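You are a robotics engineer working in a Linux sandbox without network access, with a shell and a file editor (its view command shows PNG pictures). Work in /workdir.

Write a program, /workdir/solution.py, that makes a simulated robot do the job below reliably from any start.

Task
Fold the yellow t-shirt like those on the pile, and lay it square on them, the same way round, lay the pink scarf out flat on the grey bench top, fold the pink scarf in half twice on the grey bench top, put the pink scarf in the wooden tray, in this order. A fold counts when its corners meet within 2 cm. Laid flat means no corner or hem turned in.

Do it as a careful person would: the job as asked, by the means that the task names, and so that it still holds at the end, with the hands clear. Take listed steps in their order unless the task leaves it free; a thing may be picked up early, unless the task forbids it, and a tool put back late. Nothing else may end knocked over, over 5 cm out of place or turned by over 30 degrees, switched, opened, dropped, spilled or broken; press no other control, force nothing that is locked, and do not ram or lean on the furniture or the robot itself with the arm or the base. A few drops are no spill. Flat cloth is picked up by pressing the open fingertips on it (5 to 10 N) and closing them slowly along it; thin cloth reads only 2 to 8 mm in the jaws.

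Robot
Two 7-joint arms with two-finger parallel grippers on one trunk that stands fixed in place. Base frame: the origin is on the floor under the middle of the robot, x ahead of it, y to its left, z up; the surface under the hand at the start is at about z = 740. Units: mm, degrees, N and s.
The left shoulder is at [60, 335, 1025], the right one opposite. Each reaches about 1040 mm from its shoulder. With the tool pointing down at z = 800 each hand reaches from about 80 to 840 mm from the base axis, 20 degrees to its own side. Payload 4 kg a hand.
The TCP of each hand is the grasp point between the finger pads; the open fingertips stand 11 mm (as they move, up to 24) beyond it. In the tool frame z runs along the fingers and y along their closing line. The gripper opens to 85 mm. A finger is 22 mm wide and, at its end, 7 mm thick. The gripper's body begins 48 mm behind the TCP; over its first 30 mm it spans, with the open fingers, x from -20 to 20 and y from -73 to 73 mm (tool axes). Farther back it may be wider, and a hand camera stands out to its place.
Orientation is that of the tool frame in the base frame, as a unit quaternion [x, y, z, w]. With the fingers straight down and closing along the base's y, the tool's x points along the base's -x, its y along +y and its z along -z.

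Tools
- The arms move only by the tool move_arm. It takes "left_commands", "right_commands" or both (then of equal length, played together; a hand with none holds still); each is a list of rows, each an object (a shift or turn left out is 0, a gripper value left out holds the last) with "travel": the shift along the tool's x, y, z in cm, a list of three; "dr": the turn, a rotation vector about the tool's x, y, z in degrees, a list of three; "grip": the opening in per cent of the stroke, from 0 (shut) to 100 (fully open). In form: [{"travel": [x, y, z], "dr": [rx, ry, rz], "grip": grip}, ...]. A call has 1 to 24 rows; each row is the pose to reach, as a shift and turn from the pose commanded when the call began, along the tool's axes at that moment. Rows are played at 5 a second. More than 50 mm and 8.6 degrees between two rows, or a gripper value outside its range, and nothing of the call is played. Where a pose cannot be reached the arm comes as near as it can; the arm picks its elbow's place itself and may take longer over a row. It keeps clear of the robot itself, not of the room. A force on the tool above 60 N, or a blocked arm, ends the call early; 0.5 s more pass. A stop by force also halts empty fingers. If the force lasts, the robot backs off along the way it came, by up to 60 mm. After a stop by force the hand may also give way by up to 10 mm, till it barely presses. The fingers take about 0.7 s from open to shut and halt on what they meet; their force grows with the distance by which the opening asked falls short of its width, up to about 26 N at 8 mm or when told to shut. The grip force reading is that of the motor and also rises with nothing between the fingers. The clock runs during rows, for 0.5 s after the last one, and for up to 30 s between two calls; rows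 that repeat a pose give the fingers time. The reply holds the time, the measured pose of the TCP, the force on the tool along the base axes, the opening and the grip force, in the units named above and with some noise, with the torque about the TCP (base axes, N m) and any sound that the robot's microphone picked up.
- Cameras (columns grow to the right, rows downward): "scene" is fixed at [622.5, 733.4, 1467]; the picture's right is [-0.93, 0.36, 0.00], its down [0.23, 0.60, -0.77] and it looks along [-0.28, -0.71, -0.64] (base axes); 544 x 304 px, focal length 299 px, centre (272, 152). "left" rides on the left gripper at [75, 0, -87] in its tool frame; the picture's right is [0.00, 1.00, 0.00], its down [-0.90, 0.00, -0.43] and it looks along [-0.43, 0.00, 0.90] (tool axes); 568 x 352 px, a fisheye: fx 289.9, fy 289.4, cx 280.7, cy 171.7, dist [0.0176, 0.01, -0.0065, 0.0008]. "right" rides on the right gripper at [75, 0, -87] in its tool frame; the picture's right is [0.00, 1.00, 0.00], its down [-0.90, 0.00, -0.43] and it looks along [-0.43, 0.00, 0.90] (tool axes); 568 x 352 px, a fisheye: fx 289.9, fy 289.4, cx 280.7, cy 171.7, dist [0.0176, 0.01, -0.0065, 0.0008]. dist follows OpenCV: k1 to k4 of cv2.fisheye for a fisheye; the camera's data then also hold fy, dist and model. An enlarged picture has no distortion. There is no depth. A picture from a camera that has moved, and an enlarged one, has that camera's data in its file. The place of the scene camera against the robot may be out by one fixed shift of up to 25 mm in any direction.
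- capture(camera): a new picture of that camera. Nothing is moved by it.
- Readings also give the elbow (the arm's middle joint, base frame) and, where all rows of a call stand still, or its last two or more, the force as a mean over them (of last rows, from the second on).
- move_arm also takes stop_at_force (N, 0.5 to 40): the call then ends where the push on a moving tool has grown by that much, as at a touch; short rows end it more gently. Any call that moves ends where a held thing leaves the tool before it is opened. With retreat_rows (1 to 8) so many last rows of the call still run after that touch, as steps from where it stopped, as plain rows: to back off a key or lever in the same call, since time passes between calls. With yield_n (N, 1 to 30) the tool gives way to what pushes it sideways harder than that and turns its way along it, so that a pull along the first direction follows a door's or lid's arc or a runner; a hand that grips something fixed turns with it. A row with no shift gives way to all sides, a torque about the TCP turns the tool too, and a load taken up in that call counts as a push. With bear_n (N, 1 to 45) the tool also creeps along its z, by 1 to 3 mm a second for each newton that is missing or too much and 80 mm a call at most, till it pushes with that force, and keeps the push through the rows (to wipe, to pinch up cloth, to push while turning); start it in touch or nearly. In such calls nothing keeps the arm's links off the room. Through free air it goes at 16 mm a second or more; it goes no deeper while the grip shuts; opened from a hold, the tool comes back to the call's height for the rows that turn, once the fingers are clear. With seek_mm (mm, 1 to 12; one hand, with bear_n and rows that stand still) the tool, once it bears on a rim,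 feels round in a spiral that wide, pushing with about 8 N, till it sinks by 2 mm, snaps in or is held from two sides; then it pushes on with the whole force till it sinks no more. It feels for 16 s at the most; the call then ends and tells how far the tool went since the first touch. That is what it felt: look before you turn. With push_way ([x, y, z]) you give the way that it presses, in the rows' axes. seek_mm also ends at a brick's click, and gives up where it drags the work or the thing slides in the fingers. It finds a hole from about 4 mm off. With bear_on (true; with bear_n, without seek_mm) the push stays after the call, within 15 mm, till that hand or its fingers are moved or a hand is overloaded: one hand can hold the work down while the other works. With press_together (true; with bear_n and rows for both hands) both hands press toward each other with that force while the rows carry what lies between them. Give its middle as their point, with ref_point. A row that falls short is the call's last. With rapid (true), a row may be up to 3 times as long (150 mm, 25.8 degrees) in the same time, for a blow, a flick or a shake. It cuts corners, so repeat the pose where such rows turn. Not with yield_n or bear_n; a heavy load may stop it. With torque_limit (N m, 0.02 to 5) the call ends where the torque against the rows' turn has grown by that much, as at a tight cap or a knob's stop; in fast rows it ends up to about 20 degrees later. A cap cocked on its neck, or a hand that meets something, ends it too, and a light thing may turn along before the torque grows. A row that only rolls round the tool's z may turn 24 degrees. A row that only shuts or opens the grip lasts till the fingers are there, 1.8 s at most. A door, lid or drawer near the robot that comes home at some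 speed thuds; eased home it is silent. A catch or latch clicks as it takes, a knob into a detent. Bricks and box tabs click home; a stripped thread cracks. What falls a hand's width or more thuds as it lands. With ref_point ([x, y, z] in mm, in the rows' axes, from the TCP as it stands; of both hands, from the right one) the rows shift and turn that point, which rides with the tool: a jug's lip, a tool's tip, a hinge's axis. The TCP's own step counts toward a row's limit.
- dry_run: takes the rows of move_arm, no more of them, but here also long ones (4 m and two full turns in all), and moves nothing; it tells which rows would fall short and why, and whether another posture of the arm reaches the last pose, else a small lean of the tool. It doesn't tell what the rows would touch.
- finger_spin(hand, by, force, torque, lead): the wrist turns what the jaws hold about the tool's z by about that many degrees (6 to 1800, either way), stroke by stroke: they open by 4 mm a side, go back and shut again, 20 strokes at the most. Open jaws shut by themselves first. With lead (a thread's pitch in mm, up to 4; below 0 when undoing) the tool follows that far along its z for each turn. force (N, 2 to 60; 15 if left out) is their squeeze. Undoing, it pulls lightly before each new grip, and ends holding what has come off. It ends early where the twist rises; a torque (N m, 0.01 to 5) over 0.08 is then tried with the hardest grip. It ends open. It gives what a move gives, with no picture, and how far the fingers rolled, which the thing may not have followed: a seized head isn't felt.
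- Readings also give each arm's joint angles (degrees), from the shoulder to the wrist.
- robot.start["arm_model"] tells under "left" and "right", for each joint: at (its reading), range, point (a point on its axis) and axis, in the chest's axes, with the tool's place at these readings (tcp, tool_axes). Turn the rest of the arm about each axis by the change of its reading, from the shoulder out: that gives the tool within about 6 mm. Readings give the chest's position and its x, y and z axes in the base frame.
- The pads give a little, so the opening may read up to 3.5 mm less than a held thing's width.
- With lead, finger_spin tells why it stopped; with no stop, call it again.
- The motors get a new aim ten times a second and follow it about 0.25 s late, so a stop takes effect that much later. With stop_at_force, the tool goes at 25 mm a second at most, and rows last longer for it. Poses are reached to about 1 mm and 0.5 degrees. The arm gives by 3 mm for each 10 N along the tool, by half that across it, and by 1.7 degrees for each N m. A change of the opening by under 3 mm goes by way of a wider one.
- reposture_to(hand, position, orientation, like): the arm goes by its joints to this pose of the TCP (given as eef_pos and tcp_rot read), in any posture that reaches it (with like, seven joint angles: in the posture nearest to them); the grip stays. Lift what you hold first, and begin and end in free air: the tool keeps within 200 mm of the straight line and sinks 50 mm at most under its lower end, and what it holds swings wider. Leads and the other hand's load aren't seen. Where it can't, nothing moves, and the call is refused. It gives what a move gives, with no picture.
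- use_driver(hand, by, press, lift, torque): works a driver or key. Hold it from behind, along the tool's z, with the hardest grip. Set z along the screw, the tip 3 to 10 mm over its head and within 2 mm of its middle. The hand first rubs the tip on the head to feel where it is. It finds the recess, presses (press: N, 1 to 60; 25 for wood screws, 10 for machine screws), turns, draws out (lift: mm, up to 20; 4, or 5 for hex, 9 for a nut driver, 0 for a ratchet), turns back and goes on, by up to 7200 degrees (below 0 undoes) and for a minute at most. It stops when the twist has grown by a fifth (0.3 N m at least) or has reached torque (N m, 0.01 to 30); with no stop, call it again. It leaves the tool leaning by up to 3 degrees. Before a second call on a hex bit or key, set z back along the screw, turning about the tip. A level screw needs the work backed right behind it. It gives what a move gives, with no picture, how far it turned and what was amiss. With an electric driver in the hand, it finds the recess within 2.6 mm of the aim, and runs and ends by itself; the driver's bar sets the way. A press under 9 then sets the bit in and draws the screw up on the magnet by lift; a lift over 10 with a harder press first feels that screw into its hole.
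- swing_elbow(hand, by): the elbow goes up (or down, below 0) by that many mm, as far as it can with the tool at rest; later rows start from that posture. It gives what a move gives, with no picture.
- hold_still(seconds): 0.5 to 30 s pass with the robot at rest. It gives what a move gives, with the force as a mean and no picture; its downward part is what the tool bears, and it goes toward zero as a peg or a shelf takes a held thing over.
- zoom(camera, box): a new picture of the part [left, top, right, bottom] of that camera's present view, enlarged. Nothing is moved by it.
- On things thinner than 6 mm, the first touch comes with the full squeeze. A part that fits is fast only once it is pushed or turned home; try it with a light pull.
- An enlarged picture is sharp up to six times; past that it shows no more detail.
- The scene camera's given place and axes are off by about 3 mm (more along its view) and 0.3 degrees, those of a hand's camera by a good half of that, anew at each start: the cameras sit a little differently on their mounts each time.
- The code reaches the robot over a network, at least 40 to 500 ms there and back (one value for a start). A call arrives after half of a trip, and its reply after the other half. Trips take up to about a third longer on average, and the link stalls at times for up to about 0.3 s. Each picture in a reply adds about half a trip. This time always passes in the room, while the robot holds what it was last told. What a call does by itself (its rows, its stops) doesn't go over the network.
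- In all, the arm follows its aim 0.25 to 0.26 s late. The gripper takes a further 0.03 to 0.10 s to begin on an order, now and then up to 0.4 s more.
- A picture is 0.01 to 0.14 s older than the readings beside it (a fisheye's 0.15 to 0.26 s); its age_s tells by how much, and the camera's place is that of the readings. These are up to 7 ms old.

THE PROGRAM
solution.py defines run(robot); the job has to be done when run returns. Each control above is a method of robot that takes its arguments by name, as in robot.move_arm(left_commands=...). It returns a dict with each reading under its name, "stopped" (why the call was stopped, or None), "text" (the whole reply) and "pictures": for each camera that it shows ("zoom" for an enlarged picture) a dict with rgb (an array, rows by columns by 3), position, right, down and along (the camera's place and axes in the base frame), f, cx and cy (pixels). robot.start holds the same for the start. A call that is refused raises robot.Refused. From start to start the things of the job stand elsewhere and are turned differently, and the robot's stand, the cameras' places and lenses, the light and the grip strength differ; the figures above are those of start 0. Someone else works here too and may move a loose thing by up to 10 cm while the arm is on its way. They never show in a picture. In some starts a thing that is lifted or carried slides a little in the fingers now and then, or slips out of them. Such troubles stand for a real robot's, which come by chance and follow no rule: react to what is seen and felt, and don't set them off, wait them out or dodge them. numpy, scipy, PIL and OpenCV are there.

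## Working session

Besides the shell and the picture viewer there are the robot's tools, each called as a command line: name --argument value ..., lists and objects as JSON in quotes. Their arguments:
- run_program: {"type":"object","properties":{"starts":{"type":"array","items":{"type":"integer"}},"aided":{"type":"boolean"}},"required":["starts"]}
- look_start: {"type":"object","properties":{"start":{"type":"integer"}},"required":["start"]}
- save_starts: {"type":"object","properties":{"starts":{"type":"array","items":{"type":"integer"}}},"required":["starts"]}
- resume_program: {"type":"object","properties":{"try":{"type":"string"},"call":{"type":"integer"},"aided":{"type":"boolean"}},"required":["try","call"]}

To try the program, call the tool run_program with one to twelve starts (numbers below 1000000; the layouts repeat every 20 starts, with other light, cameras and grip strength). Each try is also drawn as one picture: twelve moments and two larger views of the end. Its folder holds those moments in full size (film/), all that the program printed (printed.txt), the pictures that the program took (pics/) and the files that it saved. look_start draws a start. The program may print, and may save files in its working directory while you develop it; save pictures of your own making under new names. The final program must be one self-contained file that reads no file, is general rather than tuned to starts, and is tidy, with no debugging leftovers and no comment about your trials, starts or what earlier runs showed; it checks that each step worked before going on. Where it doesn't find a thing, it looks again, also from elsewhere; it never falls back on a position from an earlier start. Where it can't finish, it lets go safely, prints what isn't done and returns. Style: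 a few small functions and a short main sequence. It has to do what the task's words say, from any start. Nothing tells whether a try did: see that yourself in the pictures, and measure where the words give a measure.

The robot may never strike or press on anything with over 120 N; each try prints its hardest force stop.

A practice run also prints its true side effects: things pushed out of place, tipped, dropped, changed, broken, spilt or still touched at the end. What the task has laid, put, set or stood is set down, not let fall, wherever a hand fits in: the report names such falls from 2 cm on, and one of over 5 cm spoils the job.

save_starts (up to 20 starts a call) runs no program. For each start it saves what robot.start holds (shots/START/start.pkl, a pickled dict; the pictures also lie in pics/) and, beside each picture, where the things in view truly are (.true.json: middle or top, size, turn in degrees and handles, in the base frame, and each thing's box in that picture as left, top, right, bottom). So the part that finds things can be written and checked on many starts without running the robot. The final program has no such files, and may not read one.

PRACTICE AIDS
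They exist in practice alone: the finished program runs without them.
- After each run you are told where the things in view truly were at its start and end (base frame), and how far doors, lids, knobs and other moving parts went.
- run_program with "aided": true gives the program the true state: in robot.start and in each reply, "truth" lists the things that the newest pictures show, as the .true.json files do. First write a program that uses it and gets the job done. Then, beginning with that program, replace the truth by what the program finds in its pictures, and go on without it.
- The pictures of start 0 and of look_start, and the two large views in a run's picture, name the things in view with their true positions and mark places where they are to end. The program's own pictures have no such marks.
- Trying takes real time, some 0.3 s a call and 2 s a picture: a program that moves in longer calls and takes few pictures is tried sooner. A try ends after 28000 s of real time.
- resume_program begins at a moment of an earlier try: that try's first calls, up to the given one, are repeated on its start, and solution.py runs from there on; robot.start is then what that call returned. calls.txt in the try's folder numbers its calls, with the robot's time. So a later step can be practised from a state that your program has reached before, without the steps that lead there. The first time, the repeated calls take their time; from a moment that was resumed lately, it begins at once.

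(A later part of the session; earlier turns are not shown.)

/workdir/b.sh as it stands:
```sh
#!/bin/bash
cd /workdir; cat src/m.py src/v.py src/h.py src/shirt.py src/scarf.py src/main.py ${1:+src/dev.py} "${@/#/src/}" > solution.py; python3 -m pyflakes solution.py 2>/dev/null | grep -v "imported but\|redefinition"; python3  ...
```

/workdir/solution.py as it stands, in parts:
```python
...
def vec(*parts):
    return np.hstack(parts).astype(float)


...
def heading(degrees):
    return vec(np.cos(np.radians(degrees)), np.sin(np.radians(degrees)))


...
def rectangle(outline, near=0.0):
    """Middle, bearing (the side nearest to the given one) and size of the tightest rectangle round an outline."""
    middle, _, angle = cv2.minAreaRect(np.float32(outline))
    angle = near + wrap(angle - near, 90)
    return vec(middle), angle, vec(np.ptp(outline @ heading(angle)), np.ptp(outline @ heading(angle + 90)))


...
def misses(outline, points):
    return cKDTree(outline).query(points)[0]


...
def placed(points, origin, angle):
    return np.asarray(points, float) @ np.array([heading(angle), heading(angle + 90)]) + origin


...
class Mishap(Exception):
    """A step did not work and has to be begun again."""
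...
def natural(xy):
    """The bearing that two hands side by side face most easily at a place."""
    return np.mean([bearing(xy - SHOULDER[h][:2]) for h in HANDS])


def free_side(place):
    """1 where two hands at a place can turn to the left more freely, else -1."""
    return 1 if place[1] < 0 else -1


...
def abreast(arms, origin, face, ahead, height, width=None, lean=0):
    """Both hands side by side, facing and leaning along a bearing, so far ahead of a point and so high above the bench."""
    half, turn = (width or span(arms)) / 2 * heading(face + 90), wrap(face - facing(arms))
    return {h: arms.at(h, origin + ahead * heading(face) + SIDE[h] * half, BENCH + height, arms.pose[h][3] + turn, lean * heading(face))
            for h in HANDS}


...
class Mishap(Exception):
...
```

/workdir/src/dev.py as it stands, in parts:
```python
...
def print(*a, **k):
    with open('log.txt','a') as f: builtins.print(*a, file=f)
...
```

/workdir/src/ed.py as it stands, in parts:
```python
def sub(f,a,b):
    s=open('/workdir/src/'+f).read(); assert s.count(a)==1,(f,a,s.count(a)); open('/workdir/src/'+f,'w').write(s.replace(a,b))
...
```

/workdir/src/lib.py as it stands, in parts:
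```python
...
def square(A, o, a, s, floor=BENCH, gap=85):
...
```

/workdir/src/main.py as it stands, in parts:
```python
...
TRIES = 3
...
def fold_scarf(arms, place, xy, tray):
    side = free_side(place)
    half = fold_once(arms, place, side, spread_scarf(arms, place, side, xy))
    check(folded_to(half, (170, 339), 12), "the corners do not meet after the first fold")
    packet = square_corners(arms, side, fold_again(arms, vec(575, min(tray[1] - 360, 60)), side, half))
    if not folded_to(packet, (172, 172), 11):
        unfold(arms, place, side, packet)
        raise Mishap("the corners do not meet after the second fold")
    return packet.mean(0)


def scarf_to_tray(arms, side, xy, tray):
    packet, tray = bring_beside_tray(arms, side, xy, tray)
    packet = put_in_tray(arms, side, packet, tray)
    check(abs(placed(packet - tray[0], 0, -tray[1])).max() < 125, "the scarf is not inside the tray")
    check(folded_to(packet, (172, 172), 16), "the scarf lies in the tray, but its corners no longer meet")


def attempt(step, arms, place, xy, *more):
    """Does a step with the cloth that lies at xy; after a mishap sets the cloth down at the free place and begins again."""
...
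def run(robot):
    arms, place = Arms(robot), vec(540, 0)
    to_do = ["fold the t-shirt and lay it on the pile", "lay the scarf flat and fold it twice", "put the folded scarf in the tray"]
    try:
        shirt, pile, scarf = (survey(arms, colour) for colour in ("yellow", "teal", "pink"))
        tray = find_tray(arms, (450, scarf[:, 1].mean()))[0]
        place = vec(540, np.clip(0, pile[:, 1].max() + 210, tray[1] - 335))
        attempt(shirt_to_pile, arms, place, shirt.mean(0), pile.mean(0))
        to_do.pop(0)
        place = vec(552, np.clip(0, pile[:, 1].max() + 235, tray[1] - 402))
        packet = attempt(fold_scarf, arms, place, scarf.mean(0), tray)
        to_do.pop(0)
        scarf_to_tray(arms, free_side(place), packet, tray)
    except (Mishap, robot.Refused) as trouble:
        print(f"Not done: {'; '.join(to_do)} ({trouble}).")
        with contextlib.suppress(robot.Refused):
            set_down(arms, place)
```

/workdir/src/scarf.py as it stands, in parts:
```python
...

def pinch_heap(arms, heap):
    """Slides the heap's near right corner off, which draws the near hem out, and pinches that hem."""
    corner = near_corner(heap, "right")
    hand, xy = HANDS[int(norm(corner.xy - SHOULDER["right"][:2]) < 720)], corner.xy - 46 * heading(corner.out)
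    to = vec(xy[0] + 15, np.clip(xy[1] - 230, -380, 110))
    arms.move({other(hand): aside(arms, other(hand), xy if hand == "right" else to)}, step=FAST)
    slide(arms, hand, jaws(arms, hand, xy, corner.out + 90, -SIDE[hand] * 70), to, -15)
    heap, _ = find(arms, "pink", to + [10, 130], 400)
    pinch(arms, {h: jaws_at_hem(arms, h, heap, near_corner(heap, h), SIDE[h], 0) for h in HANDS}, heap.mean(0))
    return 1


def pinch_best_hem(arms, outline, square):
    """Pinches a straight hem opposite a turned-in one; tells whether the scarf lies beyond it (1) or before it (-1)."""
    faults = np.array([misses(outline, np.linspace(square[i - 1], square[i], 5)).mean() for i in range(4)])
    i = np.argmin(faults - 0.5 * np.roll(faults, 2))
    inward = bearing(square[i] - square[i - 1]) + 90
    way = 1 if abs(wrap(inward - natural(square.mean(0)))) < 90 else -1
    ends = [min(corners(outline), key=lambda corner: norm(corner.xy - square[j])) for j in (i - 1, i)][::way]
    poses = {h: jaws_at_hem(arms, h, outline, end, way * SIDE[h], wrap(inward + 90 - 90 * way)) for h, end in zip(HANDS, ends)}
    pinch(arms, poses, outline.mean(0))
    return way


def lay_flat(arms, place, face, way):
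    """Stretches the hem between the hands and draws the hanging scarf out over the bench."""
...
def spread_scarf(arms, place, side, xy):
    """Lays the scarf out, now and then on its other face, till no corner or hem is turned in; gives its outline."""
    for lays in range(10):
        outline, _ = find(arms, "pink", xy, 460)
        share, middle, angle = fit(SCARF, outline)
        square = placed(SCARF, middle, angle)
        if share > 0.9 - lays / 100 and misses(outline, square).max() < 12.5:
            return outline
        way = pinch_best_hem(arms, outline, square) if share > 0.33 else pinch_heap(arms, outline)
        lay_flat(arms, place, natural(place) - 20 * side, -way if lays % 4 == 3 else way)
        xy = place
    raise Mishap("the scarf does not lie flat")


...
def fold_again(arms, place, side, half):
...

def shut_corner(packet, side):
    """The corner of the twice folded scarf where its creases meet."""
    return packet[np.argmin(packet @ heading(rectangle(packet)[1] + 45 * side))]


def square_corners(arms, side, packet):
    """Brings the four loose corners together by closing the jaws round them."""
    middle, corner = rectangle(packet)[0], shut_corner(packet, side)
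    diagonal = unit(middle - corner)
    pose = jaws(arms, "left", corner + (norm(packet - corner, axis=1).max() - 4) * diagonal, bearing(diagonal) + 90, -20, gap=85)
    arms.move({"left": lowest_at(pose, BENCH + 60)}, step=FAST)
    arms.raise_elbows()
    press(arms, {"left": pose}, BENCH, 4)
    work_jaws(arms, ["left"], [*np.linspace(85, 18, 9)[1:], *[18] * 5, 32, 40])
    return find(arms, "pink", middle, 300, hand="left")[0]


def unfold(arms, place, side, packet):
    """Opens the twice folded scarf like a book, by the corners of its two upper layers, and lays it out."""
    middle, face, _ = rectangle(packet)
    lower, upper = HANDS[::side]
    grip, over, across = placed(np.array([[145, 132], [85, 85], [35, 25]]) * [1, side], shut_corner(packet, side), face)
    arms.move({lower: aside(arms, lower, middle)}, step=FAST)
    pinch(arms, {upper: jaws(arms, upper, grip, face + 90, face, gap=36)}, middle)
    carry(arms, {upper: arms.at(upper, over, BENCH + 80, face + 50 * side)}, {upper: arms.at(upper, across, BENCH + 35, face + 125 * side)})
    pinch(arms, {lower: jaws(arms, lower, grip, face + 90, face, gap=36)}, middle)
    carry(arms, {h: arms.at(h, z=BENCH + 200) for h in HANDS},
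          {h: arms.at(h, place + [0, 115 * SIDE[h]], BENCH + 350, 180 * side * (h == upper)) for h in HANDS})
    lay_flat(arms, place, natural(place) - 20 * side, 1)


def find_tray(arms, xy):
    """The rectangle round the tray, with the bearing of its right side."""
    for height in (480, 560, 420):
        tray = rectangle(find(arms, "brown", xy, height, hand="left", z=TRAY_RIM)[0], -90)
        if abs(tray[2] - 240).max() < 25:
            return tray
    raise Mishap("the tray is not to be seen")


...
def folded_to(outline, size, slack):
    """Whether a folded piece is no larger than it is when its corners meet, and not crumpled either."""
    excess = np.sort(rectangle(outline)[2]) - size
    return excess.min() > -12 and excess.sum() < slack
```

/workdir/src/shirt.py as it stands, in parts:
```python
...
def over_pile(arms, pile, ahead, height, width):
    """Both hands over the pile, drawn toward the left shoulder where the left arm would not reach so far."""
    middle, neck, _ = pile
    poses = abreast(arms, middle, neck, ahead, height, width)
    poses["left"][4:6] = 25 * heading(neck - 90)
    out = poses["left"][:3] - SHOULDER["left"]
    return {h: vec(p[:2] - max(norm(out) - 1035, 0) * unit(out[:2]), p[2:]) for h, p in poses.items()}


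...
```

```bash
cd /workdir && for r in 033 034 035 041 042 050; do for d in runs/${r}_start*; do grep -h -E "^>> (square|tray)" $d/log.txt | awk -v d=${d##*/} '{print d, $2, $3, $NF}'; done; done | python3 -c "
import sys,ast
R=[]
for l in sys.stdin:
    d,k,s,m=l.split()
    try: s=ast.literal_eval(s)
    except: continue
    R.append((k,sum(s)-344,min(s)-172,int(m),d))
for k in ('square','tray'):
    print(k, ' '.join(f'{e}/{mn}:{m}' for kk,e,mn,m,d in sorted(R) if kk==k))
"; grep -E "^(flat|stretch)" runs/050_start181/log.txt | cut -c1-150 | head -30; cat src/flatc.py src/stage.py src/tools.py
```

```text
square -5/-3:15 -4/-3:11 -4/-3:12 -4/-3:16 -4/-2:7 -4/-2:8 -4/-2:10 -3/-2:7 -3/-2:8 -3/-2:10 -3/-2:10 -3/-2:11 -3/-2:13 -2/-2:7 -2/-2:7 -2/-2:12 -2/-1:10 -2/-1:11 -2/-1:11 -2/-1:11 -2/-1:12 -2/-1:14 -1/-2:8 -1/-1:8 -1/-1:9 -1/-1:9 -1/-1:10 -1/-1:10 -1/-1:12 -1/-1:14 -1/-1:14 0/-3:11 0/-2:16 0/0:8 0/0:11 1/0:5 1/0:8 1/0:10 1/0:11 1/0:13 1/0:13 1/0:15 1/0:75 2/-1:12 2/0:8 2/1:2 2/1:9 3/-1:10 3/1:7 3/1:9 3/1:11 3/1:11 3/1:15 4/1:13 4/2:16 5/-2:39 7/1:14 7/1:16 9/1:21 13/3:39 15/-3:49 16/-4:42 20/6:41 32/15:92 34/9:66 35/17:56 43/14:86 48/18:74 101/37:185 126/37:235
tray -7/-5:2 -1/-2:3 -1/-2:6 0/-2:9 0/-1:6 1/-1:5 1/0:6 2/-1:3 2/-1:8 2/0:5 2/0:5 2/0:7 2/1:4 2/1:7 2/1:10 3/0:3 3/0:5 3/0:11 3/1:9 3/1:9 3/1:12 4/0:7 4/1:5 4/1:6 4/2:10 5/0:8 5/1:4 5/1:8 6/-1:22 6/0:18 6/2:5 6/2:10 7/2:10 7/2:12 8/1:10 8/2:11 9/2:24 11/4:27 15/1:36 29/7:28
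flat 0.22 [139,224,98,16] 0.37
stretch   117/52.8 | l [665, -89, 1090, -43, 19, -13] e0 F[-1, -1, 0] w2.1 el-17 q6 | r [538, -288, 1090, -27, 0, 0] e0 F[1, 1, 0] w1.6 el5 q-30
flat 0.65 [7,30,51,5] 0.87
stretch   216/82.7 | l [565, -23, 1088, -39, 4, -3] e0 F[-1, -2, 0] w2.1 el-0 q5 | r [436, -226, 1088, -33, -1, 0] e0 F[0, 1, 1] w1.9 el9 q-46
flat 0.91 [14,4,1,12] 0.98
stretch   299/110.7 | l [666, -90, 1089, -33, 19, -13] e0 F[-1, -1, 0] w1.9 el7 q-0 | r [539, -291, 1090, -38, 0, 0] e0 F[0, 1, 0] w2.0 el-10 q-44
flat 0.81 [29,5,10,16] 0.94
stretch   370/138.0 | l [567, -24, 1091, -37, 4, -3] e0 F[-1, -2, 0] w2.1 el8 q4 | r [437, -226, 1091, -35, 0, 0] e0 F[1, 1, 0] w1.8 el-21 q-54
flat 0.63 [66,66,1,2] 0.81
stretch   445/166.3 | l [565, -22, 1091, -31, 4, -3] e0 F[-1, -1, -1] w3.4 el3 q-2 | r [437, -226, 1088, -31, 0, 0] e0 F[1, 2, 0] w2.0 el-23 q-51
flat 0.62 [2,11,65,71] 0.8
stretch   530/194.4 | l [661, -97, 1088, -29, 19, -13] e0 F[0, -1, 0] w2.0 el-2 q-6 | r [541, -285, 1091, -33, 0, 0] e0 F[2, 1, -1] w2.0 el-34 q-45
flat 0.95 [3,13,2,6] 0.99
stretch   605/221.2 | l [563, -27, 1094, -31, 4, -3] e0 F[-1, -2, 0] w2.7 el0 q-3 | r [438, -220, 1092, -33, 0, 0] e0 F[1, 3, 0] w2.3 el-15 q-51
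flat 0.91 [5,16,7,6] 0.97
stretch   729/249.5 | l [669, -89, 1088, -28, 19, -13] e0 F[0, -2, 0] w1.9 el3 q-5 | r [541, -292, 1089, -24, 0, 0] e0 F[0, 1, 0] w2.0 el-34 q-34
flat 0.61 [5,4,66,72] 0.81
stretch   859/275.4 | l [666, -88, 1089, -32, 19, -13] e0 F[0, -1, 0] w1.8 el-1 q-2 | r [538, -290, 1090, -33, 0, 0] e0 F[1, 1, 0] w2.6 el-20 q-41
flat 0.58 [3,12,73,87] 0.77
stretch   970/302.8 | l [669, -91, 1089, -37, 19, -13] e0 F[-1, 0, 1] w2.8 el-3 q3 | r [538, -290, 1090, -23, 0, 0] e0 F[0, 1, -1] w2.4 el-14 q-30
flat 0.46 [22,10,74,110] 0.71
stretch   1089/338.0 | l [663, -93, 1090, -32, 19, -13] e0 F[0, -1, 0] w2.4 el-3 q-3 | r [543, -285, 1089, -10, 0, 0] e0 F[0, 2, 0] w2.7 el-9 q-16
flat 0.45 [4,17,104,138] 0.64
stretch   1205/364.5 | l [664, -91, 1093, -35, 19, -13] e0 F[-1, -2, 0] w2.3 el-4 q-0 | r [537, -289, 1089, -10, 0, 0] e0 F[0, 1, -1] w2.2 el4 q-14
flat 0.50 [4,19,91,106] 0.7
stretch   1291/390.6 | l [668, -89, 1088, -24, 19, -13] e0 F[-2, -1, -1] w2.4 el-2 q-11 | r [538, -289, 1093, -13, 0, 0] e0 F[2, 4, -1] w2.2 el8 q-16
flat 0.37 [73,111,38,22] 0.67
stretch   1379/416.7 | l [660, -94, 1090, -3, 18, -13] e0 F[-1, -2, 0] w1.8 el1 q-31 | r [544, -281, 1090, -60, 0, 0] e0 F[2, 1, 0] w3.3 el26 q-60
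flat 0.57 [71,89,20,1] 0.76
stretch   1467/443.4 | l [567, -25, 1090, -28, 4, -3] e0 F[-1, -1, 0] w2.4 el-4 q-7 | r [436, -228, 1088, -50, 0, 0] e0 F[0, 1, 0] w1.8 el21 q-61
exec(open('/workdir/src/tools.py').read())
import re,ast
R=[]
for run in sys.argv[1:]:
  for d in dirs(run,'all'):
    P=zooms(d); n=-1; q=None
    for line in open(d+'/log.txt'):
        if line.startswith('   pic') and 'scene' not in line: n+=1
        if 'truth pink' in line: q=np.array(ast.literal_eval(re.search(r'\[\[.*\]\]',line).group()),float)
        if line.startswith('flat') and 9<=max(ast.literal_eval(line.split()[2]))<=17:
            c=load(P[n]); o=TopView(c,c['position'][1]).outline('pink'); s,m,a=fit(SCARF,o); Q=placed(SCARF,m,a); ms=misses(o,Q); i=np.argmax(ms); p=Q[i]+0.1*(m-Q[i]); h=40
            t=q[np.argmin(norm(q[:,:2]-p,axis=1))]
            R.append((ms[i],cv2.resize(ortho(c,p[0]-h,p[0]+h,p[1]-h,p[1]+h,res=2*h/156,grid=False,pts=[t]),(156,156)),f"{d[-3:]}:{ms[i]:.0f} z{t[2]-740:.0f}"))
R.sort(key=lambda r:r[0]); mont([r[1] for r in R],'/workdir/v/m.png',10,156,[r[2] for r in R])
"""stage.py RUN starts label[,label] cols: the picture taken just before each '>> label' line"""
exec(open('/workdir/src/tools.py').read())
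run,starts,labels,cols=sys.argv[1:5]; ims=[];L=[]; W=1560//int(cols)
for d in dirs(run,starts):
    P=zooms(d); n=-1
    for line in open(d+'/log.txt'):
        if line.startswith('   pic') and 'scene' not in line: n+=1
        if any(line.startswith(('>> '+l, l)) for l in labels.split(',')):
            c=load(P[n]); o=TopView(c,c['position'][1]).outline(os.environ.get('C','pink')); m=(o.max(0)+o.min(0))/2; h=np.ptp(o,axis=0).max()/2+15
            ims.append(cv2.resize(ortho(c,m[0]-h,m[0]+h,m[1]-h,m[1]+h,z=744,res=2*h/W),(W,W))); L.append(d.split('start')[1]+':'+line[:9].strip('> '))
mont(ims,'/workdir/v/m.png',int(cols),W,L)
import sys,json,glob,os,pickle,time
sys.path.insert(0,'/workdir/src')
exec(open('/workdir/src/m.py').read()+open('/workdir/src/v.py').read()+open('/workdir/src/shirt.py').read())
SCARF = 166 * np.array([[-1, 1], [-1, -1], [1, -1], [1, 1]])
from mont import mont
def load(p):
    c={k:(np.array(v) if isinstance(v,list) else v) for k,v in json.load(open(p[:-4]+'.json')).items()}
    c['rgb']=cv2.imread(p)[...,::-1].copy(); return c
def ortho(c,x0,x1,y0,y1,z=743,res=1.0,grid=True,lines=(),pts=()):
    """far side up, robot's left at left"""
    X,Y=np.mgrid[x1:x0:-res,y1:y0:-res]; uv=project(c,np.stack([X,Y,X*0+z],-1)).astype(np.float32)
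    im=cv2.remap(c['rgb'],uv[...,0],uv[...,1],cv2.INTER_CUBIC)[...,::-1].copy()
    px=lambda p:np.int32(np.round(np.stack([(y1-np.asarray(p)[...,1])/res,(x1-np.asarray(p)[...,0])/res],-1)))
    if grid:
        for x in range(int(np.ceil(x0/100))*100,int(x1),100):
            cv2.putText(im,str(x),(0,int((x1-x)/res)+4),0,.35,(0,0,255))
            for y in range(int(np.ceil(y0/100))*100,int(y1),100):
                cv2.circle(im,tuple(px((x,y)).tolist()),1,(0,0,255),-1); cv2.putText(im,str(y),(int((y1-y)/res)-12,im.shape[0]-3),0,.35,(0,0,255))
    C=[(255,0,0),(0,255,0),(0,0,255),(255,0,255),(255,255,0)]
    for i,l in enumerate(lines):
        if l is not None: cv2.polylines(im,[px(l)],True,C[i%5],1)
    for i,p in enumerate(pts): cv2.circle(im,tuple(px(np.asarray(p)[:2]).tolist()),4,C[i%5],1)
    return im
def zooms(d, scene=False):
    s=np.array(json.load(open(d+'/pics/000_scene.json'))['position']) if os.path.exists(d+'/pics/000_scene.json') else np.array([622,733,1467])
    return [p for p in sorted(glob.glob(d+'/pics/*zoom.png')) if (norm(json.load(open(p[:-4]+'.json'))['position']-s)<100)==scene]
def dirs(run,starts):
    return sorted(glob.glob(f'/workdir/runs/{run}_start*'),key=lambda d:int(d.split('start')[1])) if starts=='all' else [f'/workdir/runs/{run}_start{s}' for s in starts.split(',')]
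```

```bash
cd /workdir && python3 src/w5.py 033 034 035 041 042 050 | cut -c1-120
```

```text
034_123 #1 lays3 0123 shear  -4.9 off  -2.5 across   5   5 len 328 329 => 13 r3.9 r3.9
041_145 #1 lays3 0123 shear   7.4 off   2.0 across   2   0 len 336 330 => 9 r2.4 l3.2
041_152 #1 lays3 0123 shear  -8.4 off  -2.5 across  -4   0 len 329 334 => 12 r3.9 l3.6
041_162 #1 lays3 0123 shear  -3.8 off  -1.0 across   1   3 len 335 331 => 12 r4.0 l3.7
050_185 #1 lays3 0123 shear  -3.9 off  -1.0 across   3   3 len 335 331 => 11 r3.5 l3.6
050_196 #1 lays3 0123 shear   3.5 off  -1.0 across  -1   1 len 333 333 => 12 r4.8 l4.1
033_113 #1 lays5 0321 shear  -3.9 off   4.0 across  -6  13 len 332 336 => 186 
033_116 #1 lays5 0321 shear  11.3 off   8.0 across   0   7 len 332 334 => 18 
035_137 #1 lays5 0321 shear   4.8 off   7.0 across   0   9 len 335 337 => 18 r5.2 l3.4
042_171 #1 lays5 0321 shear   6.9 off   4.0 across   2   6 len 332 334 => 51 r4.3 l2.8
050_189 #1 lays5 0321 shear   1.7 off   2.0 across  -2   2 len 330 336 => 15 r2.9 l3.7
050_186 #2 lays1 1230 shear  -4.7 off  -5.5 across   5  -1 len 334 333 => 94 r2.4 l2.2
050_187 #2 lays1 1230 shear   3.8 off   0.0 across   6  -3 len 336 334 => 107 r3.6 l1.7
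033_111 #1 lays1 2301 shear   0.2 off   1.5 across   0   3 len 330 333 => 76 
034_120 #1 lays1 2301 shear   0.9 off   0.0 across   0   3 len 332 334 => 16 r4.8 r4.8
034_125 #1 lays1 2301 shear  -0.5 off   0.0 across   0   3 len 332 334 => 22 r4.8 r4.2
035_134 #1 lays1 2301 shear  -1.4 off   2.0 across   2   6 len 332 332 => 26 r2.9 l3.0
041_146 #1 lays2 2301 shear  -0.1 off   1.0 across  -2   2 len 335 337 => 14 r4.0 l3.2
041_147 #1 lays1 2301 shear  -2.3 off   9.0 across -14   4 len 333 329 => 66 r3.3 l4.2
042_175 #1 lays2 2301 shear  -4.9 off  -1.5 across  -1   6 len 329 332 => 13 r3.2 l3.0
050_180 #2 lays2 2301 shear   1.0 off  12.0 across -19   0 len 334 336 => 47 r2.6 l3.1
050_185 #2 lays1 2301 shear   7.5 off   6.0 across   2   3 len 334 336 => 63 r3.7 l3.0
050_199 #1 lays1 2301 shear  -2.5 off  -1.0 across   0   1 len 333 335 => 20 r4.0 l4.1
033_110 #1 lays2 3012 shear   2.6 off   0.0 across   3  -3 len 330 334 => 15 
033_112 #1 lays2 3012 shear   1.8 off  -1.0 across   2  -5 len 333 335 => 15 
033_114 #1 lays2 3012 shear   4.7 off  -1.5 across   7  -2 len 333 336 => 12 
033_115 #1 lays2 3012 shear   2.1 off  -3.0 across   4  -2 len 329 333 => 235 
033_118 #1 lays2 3012 shear  -1.7 off  -3.0 across   1  -3 len 333 335 => 15 
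033_119 #1 lays2 3012 shear  -1.9 off  -3.0 across   6   3 len 329 333 => 18 
034_121 #1 lays2 3012 shear   2.2 off   0.0 across   2  -2 len 330 334 => 14 r2.7 r2.7
034_124 #1 lays2 3012 shear   7.5 off  -0.5 across   5  -3 len 334 335 => 13 r5.3 r5.3
034_126 #1 lays2 3012 shear   1.6 off  -1.0 across   6   0 len 331 335 => 20 r3.1 r3.1
034_127 #1 lays2 3012 shear   3.6 off  -1.0 across   4  -2 len 335 331 => 39 r4.1 r2.5
034_130 #1 lays2 3012 shear   2.8 off   1.0 across   2   0 len 335 333 => 52 r11.8 r11.8
034_131 #1 lays2 3012 shear  -7.4 off  -4.0 across   1   3 len 328 334 => 18 r3.2 r3.2
034_140 #1 lays2 3012 shear  -1.8 off  -1.5 across   4   3 len 333 336 => 22 r3.7 r3.7
035_132 #1 lays2 3012 shear   1.3 off  -2.5 across   7   1 len 334 335 => 14 r4.1 l3.8
035_133 #1 lays2 3012 shear  -2.6 off  -1.0 across   1   1 len 335 335 => 14 r3.0 l3.5
035_135 #1 lays2 3012 shear  -3.5 off  -4.0 across   6   1 len 334 334 => 18 r3.3 l3.3
035_136 #1 lays2 3012 shear  -4.8 off  -3.0 across   4   2 len 331 335 => 18 r3.8 l3.5
035_138 #1 lays2 3012 shear   9.0 off  -1.0 across   5 -10 len 333 333 => 14 r3.7 l3.8
035_139 #1 lays2 3012 shear  -1.5 off  -2.0 across   3  -3 len 326 334 => 19 r3.4 l3.5
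035_141 #1 lays2 3012 shear   1.4 off  -5.5 across   2  -6 len 330 339 => 15 r3.4 l3.1
035_143 #1 lays2 3012 shear  -1.6 off  -2.0 across   5   2 len 334 336 => 22 r4.1 l3.6
035_164 #1 lays2 3012 shear  -2.1 off  -2.0 across   3  -1 len 332 334 => 13 r3.4 l3.5
041_149 #1 lays2 3012 shear   0.2 off  -1.5 across   4   0 len 333 334 => 14 r3.0 l3.5
041_150 #1 lays2 3012 shear  -4.6 off  -3.0 across   4   2 len 331 335 => 16 r3.9 l3.0
041_151 #1 lays2 3012 shear   0.8 off  -2.5 across   3   0 len 333 334 => 15 r3.6 l4.2
041_153 #1 lays2 3012 shear   3.9 off  -1.5 across   6  -6 len 331 334 => 14 r3.6 l3.7
041_155 #1 lays2 3012 shear   2.9 off  -2.0 across   5   0 len 332 336 => 17 r3.1 l3.6
042_167 #1 lays2 3012 shear   0.3 off  -2.0 across   6   1 len 332 336 => 16 r2.8 l3.9
042_172 #1 lays2 3012 shear   0.3 off  -3.0 across   3  -2 len 333 335 => 19 r3.2 l3.6
042_173 #1 lays2 3012 shear   1.7 off  -2.0 across   4  -4 len 330 334 => 14 r2.9 l4.2
042_174 #1 lays2 3012 shear  -4.1 off  -4.0 across   3   1 len 336 336 => 16 r3.5 l3.9
042_176 #1 lays2 3012 shear   0.1 off  -1.0 across   3   2 len 331 335 => 14 r2.7 l3.0
042_177 #1 lays2 3012 shear  -0.3 off  -3.0 across   3  -3 len 335 333 => 17 r3.3 l3.1
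042_178 #1 lays2 3012 shear  -1.3 off  -2.0 across   4   2 len 332 336 => 17 r4.6 l3.9
042_179 #1 lays3 3012 shear  -8.4 off  -3.0 across   2   6 len 331 333 => 76 r3.2 l3.2
042_182 #1 lays2 3012 shear   1.3 off  -1.0 across   3  -5 len 331 335 => 15 r3.4 l4.2
050_180 #1 lays2 3012 shear  -2.8 off  -5.0 across   8  -3 len 333 337 => 21 r2.7 l4.0
050_184 #1 lays2 3012 shear   4.6 off   0.0 across   4  -4 len 332 332 => 16 r3.7 l4.0
050_186 #1 lays2 3012 shear   2.5 off  -1.0 across   4   0 len 331 333 => 13 r2.9 l4.0
050_187 #1 lays2 3012 shear  -0.3 off  -0.5 across   1   3 len 333 334 => 13 r3.3 l3.6
050_202 #1 lays2 3012 shear   2.8 off   1.0 across   3   0 len 331 335 => 13 r2.7 l4.4
033_109 #1 lays5 3210 shear   0.3 off  -1.0 across   4  -4 len 335 333 => 20 
041_144 #1 lays5 3210 shear  -0.5 off  -1.0 across   5  -5 len 331 333 => 16 r4.0 l3.6
041_148 #1 lays1 3210 shear  -1.0 off  -2.5 across   3   1 len 332 333 => 14 l4.8 l4.8
042_168 #1 lays1 3210 shear  -0.2 off  -1.5 across   8   1 len 332 333 => 14 l4.0 l4.0
050_183 #1 lays5 3210 shear  -9.6 off  -6.5 across  -1   3 len 325 334 => 62 r2.0 l70.0
050_188 #1 lays2 3210 shear  -4.0 off  -4.0 across   3   4 len 334 336 => 14 l4.1 l4.1
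```

```bash
cd /workdir && cp src/scarf.py old/scarf_with_unfold.py && cp src/main.py old/main_with_unfold.py && cat src/ed.py && python3 - <<'E'
exec(open('src/ed.py').read())
import re
s=open('src/scarf.py').read()
a=s.index('def unfold('); b=s.index('def find_tray(')
s=s[:a]+s[b:]
a=s.index('def shut_corner('); b=s.index('def square_corners(')
s=s[:a]+s[b:]
open('src/scarf.py','w').write(s)
sub('scarf.py','''    middle, corner = rectangle(packet)[0], shut_corner(packet, side)
''','''    middle, face, _ = rectangle(packet)
    corner = packet[np.argmin(packet @ heading(face + 45 * side))]
''')
sub('scarf.py','def pinch_heap(arms, heap):','def pinch_heap(arms, place, heap):')
sub('scarf.py','np.clip(xy[1] - 230, -380, 110))','np.clip(xy[1] - 230, place[1] - 140, 110))')
sub('scarf.py','''def pinch_best_hem(arms, outline, square):
    """Pinches a straight hem opposite a turned-in one; tells whether the scarf lies beyond it (1) or before it (-1)."""
    faults = np.array([misses(outline, np.linspace(square[i - 1], square[i], 5)).mean() for i in range(4)])
''','''def pinch_best_hem(arms, outline, square, toward):
    """Pinches the hem that lies a given way, or else a straight one opposite a turned-in one.
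    Tells whether the scarf lies beyond that hem (1) or before it (-1)."""
    hems = [np.linspace(square[i - 1], square[i], 5) for i in range(4)]
    faults = np.array([misses(outline, hem).mean() - hem[2] @ toward for hem in hems])
''')
sub('scarf.py','''    for lays in range(10):
''','''    face, toward = natural(place) - 20 * side, vec(0, 0)
    for lays in range(10):
''')
sub('scarf.py','''        way = pinch_best_hem(arms, outline, square) if share > 0.33 else pinch_heap(arms, outline)
        lay_flat(arms, place, natural(place) - 20 * side, -way if lays % 4 == 3 else way)
        xy = place
''','''        way = pinch_best_hem(arms, outline, square, toward) if share > 0.33 else pinch_heap(arms, place, outline)
        turn_over = lays % 4 == 3
        lay_flat(arms, place, face, -way if turn_over else way)
        xy, toward = place, -way * turn_over * heading(face)
''')
sub('main.py','''    packet = square_corners(arms, side, fold_again(arms, vec(575, min(tray[1] - 360, 60)), side, half))
    if not folded_to(packet, (172, 172), 11):
        unfold(arms, place, side, packet)
        raise Mishap("the corners do not meet after the second fold")
    return packet.mean(0)
''','''    return fold_again(arms, vec(575, min(tray[1] - 360, 60)), side, half)


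def neaten(arms, side, packet):
    for _ in range(TRIES):
        packet = square_corners(arms, side, packet)
        if folded_to(packet, (172, 172), 9):
            return packet
    raise Mishap("the corners do not meet after the second fold")
''')
sub('main.py','''        packet = attempt(fold_scarf, arms, place, scarf.mean(0), tray)
''','''        packet = neaten(arms, free_side(place), attempt(fold_scarf, arms, place, scarf.mean(0), tray))
''')
sub('main.py','scarf_to_tray(arms, free_side(place), packet, tray)','scarf_to_tray(arms, free_side(place), packet.mean(0), tray)')
sub('shirt.py','poses = abreast(arms, middle, neck, ahead, height, width)','poses = abreast(arms, placed([0, -6], middle, neck), neck, ahead, height, width)')
E
./b.sh; wc -l solution.py; cat /tmp/t2.py | head -50; cat src/fake.py
```

```text
def sub(f,a,b):
    s=open('/workdir/src/'+f).read(); assert s.count(a)==1,(f,a,s.count(a)); open('/workdir/src/'+f,'w').write(s.replace(a,b))
def cut(f,a,b,new):
    """replace from a up to (not including) b; b None = end"""
    s=open('/workdir/src/'+f).read(); i=s.index(a); j=s.index(b,i) if b else len(s); open('/workdir/src/'+f,'w').write(s[:i]+new+s[j:])
858 solution.py
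exec(open('/workdir/src/tools.py').read())
from fake import Fake
os.chdir('/tmp/start2'); os.system('rm -f log.txt')
R='/workdir/runs/'; a=zooms(R+'010_start0'); b=zooms(R+'010_start11'); c=zooms(R+'012_start11')
pics=[load(p) for p in (a[1],a[2],a[3],b[3],b[4],b[0],c[1],c[2])]
exec(open("/workdir/solution.py").read())
run(Fake(0,pics))
"""kinematic stand-in: checks row limits and code paths; pictures come from a list"""
import numpy as np, pickle, sys, os
from scipy.spatial.transform import Rotation as Rot
class Fake:
    class Refused(Exception): pass
    def __init__(s, start, pics):
        s.start = pickle.load(open(f'/workdir/shots/{start}/start.pkl','rb')); s.st = {k:v for k,v in s.start.items() if k!='pictures'}; s.pics = list(pics); s.st['text']=''; s.st['stopped']=None
    def move_arm(s, left_commands=None, right_commands=None, rapid=False, **k):
        for h,c in (('left',left_commands),('right',right_commands)):
            if not c: continue
            assert len(c)<=24
            R=Rot.from_quat(s.st[h+'_tcp_rot']); p=np.array(s.st[h+'_eef_pos']); t0=np.zeros(3); r0=Rot.identity()
            for row in c:
                t=np.array(row['travel'])*10; r=Rot.from_rotvec(row['dr'],degrees=True)
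                assert np.linalg.norm(t-t0)<=(150 if rapid else 50) and np.degrees((r0.inv()*r).magnitude())<=(25.8 if rapid else 8.6),(h,t-t0)
                t0,r0=t,r
            s.st[h+'_eef_pos']=(p+R.apply(t)).tolist(); s.st[h+'_tcp_rot']=(R*r).as_quat().tolist(); s.st[h+'_width']=max(3.,row['grip']*.85); s.st[h+'_force']=[0,0,7]; n=len(c)
        s.st['clock']+=n*.2+.7
        return dict(s.st)
    def zoom(s, camera, box): return {'pictures':{'zoom':s.pics.pop(0) if len(s.pics)>1 else s.pics[0]}}
    def capture(s, camera): return {'pictures':{camera:s.start['pictures'][camera]}}
    def swing_elbow(s, hand, by): return dict(s.st)
    def hold_still(s, seconds): return dict(s.st)
    def reposture_to(s, hand, position, orientation, like): s.st[hand+'_eef_pos']=position; s.st[hand+'_tcp_rot']=orientation; return dict(s.st)
```

```bash
cd /workdir
mkdir -p /tmp/start2; timeout 300 python3 /tmp/t2.py 2>&1 | tail -5; cp solution.py old/solution_051.py
```

```text
Not done: lay the scarf flat and fold it twice; put the folded scarf in the tray (nothing pink is to be seen).
```

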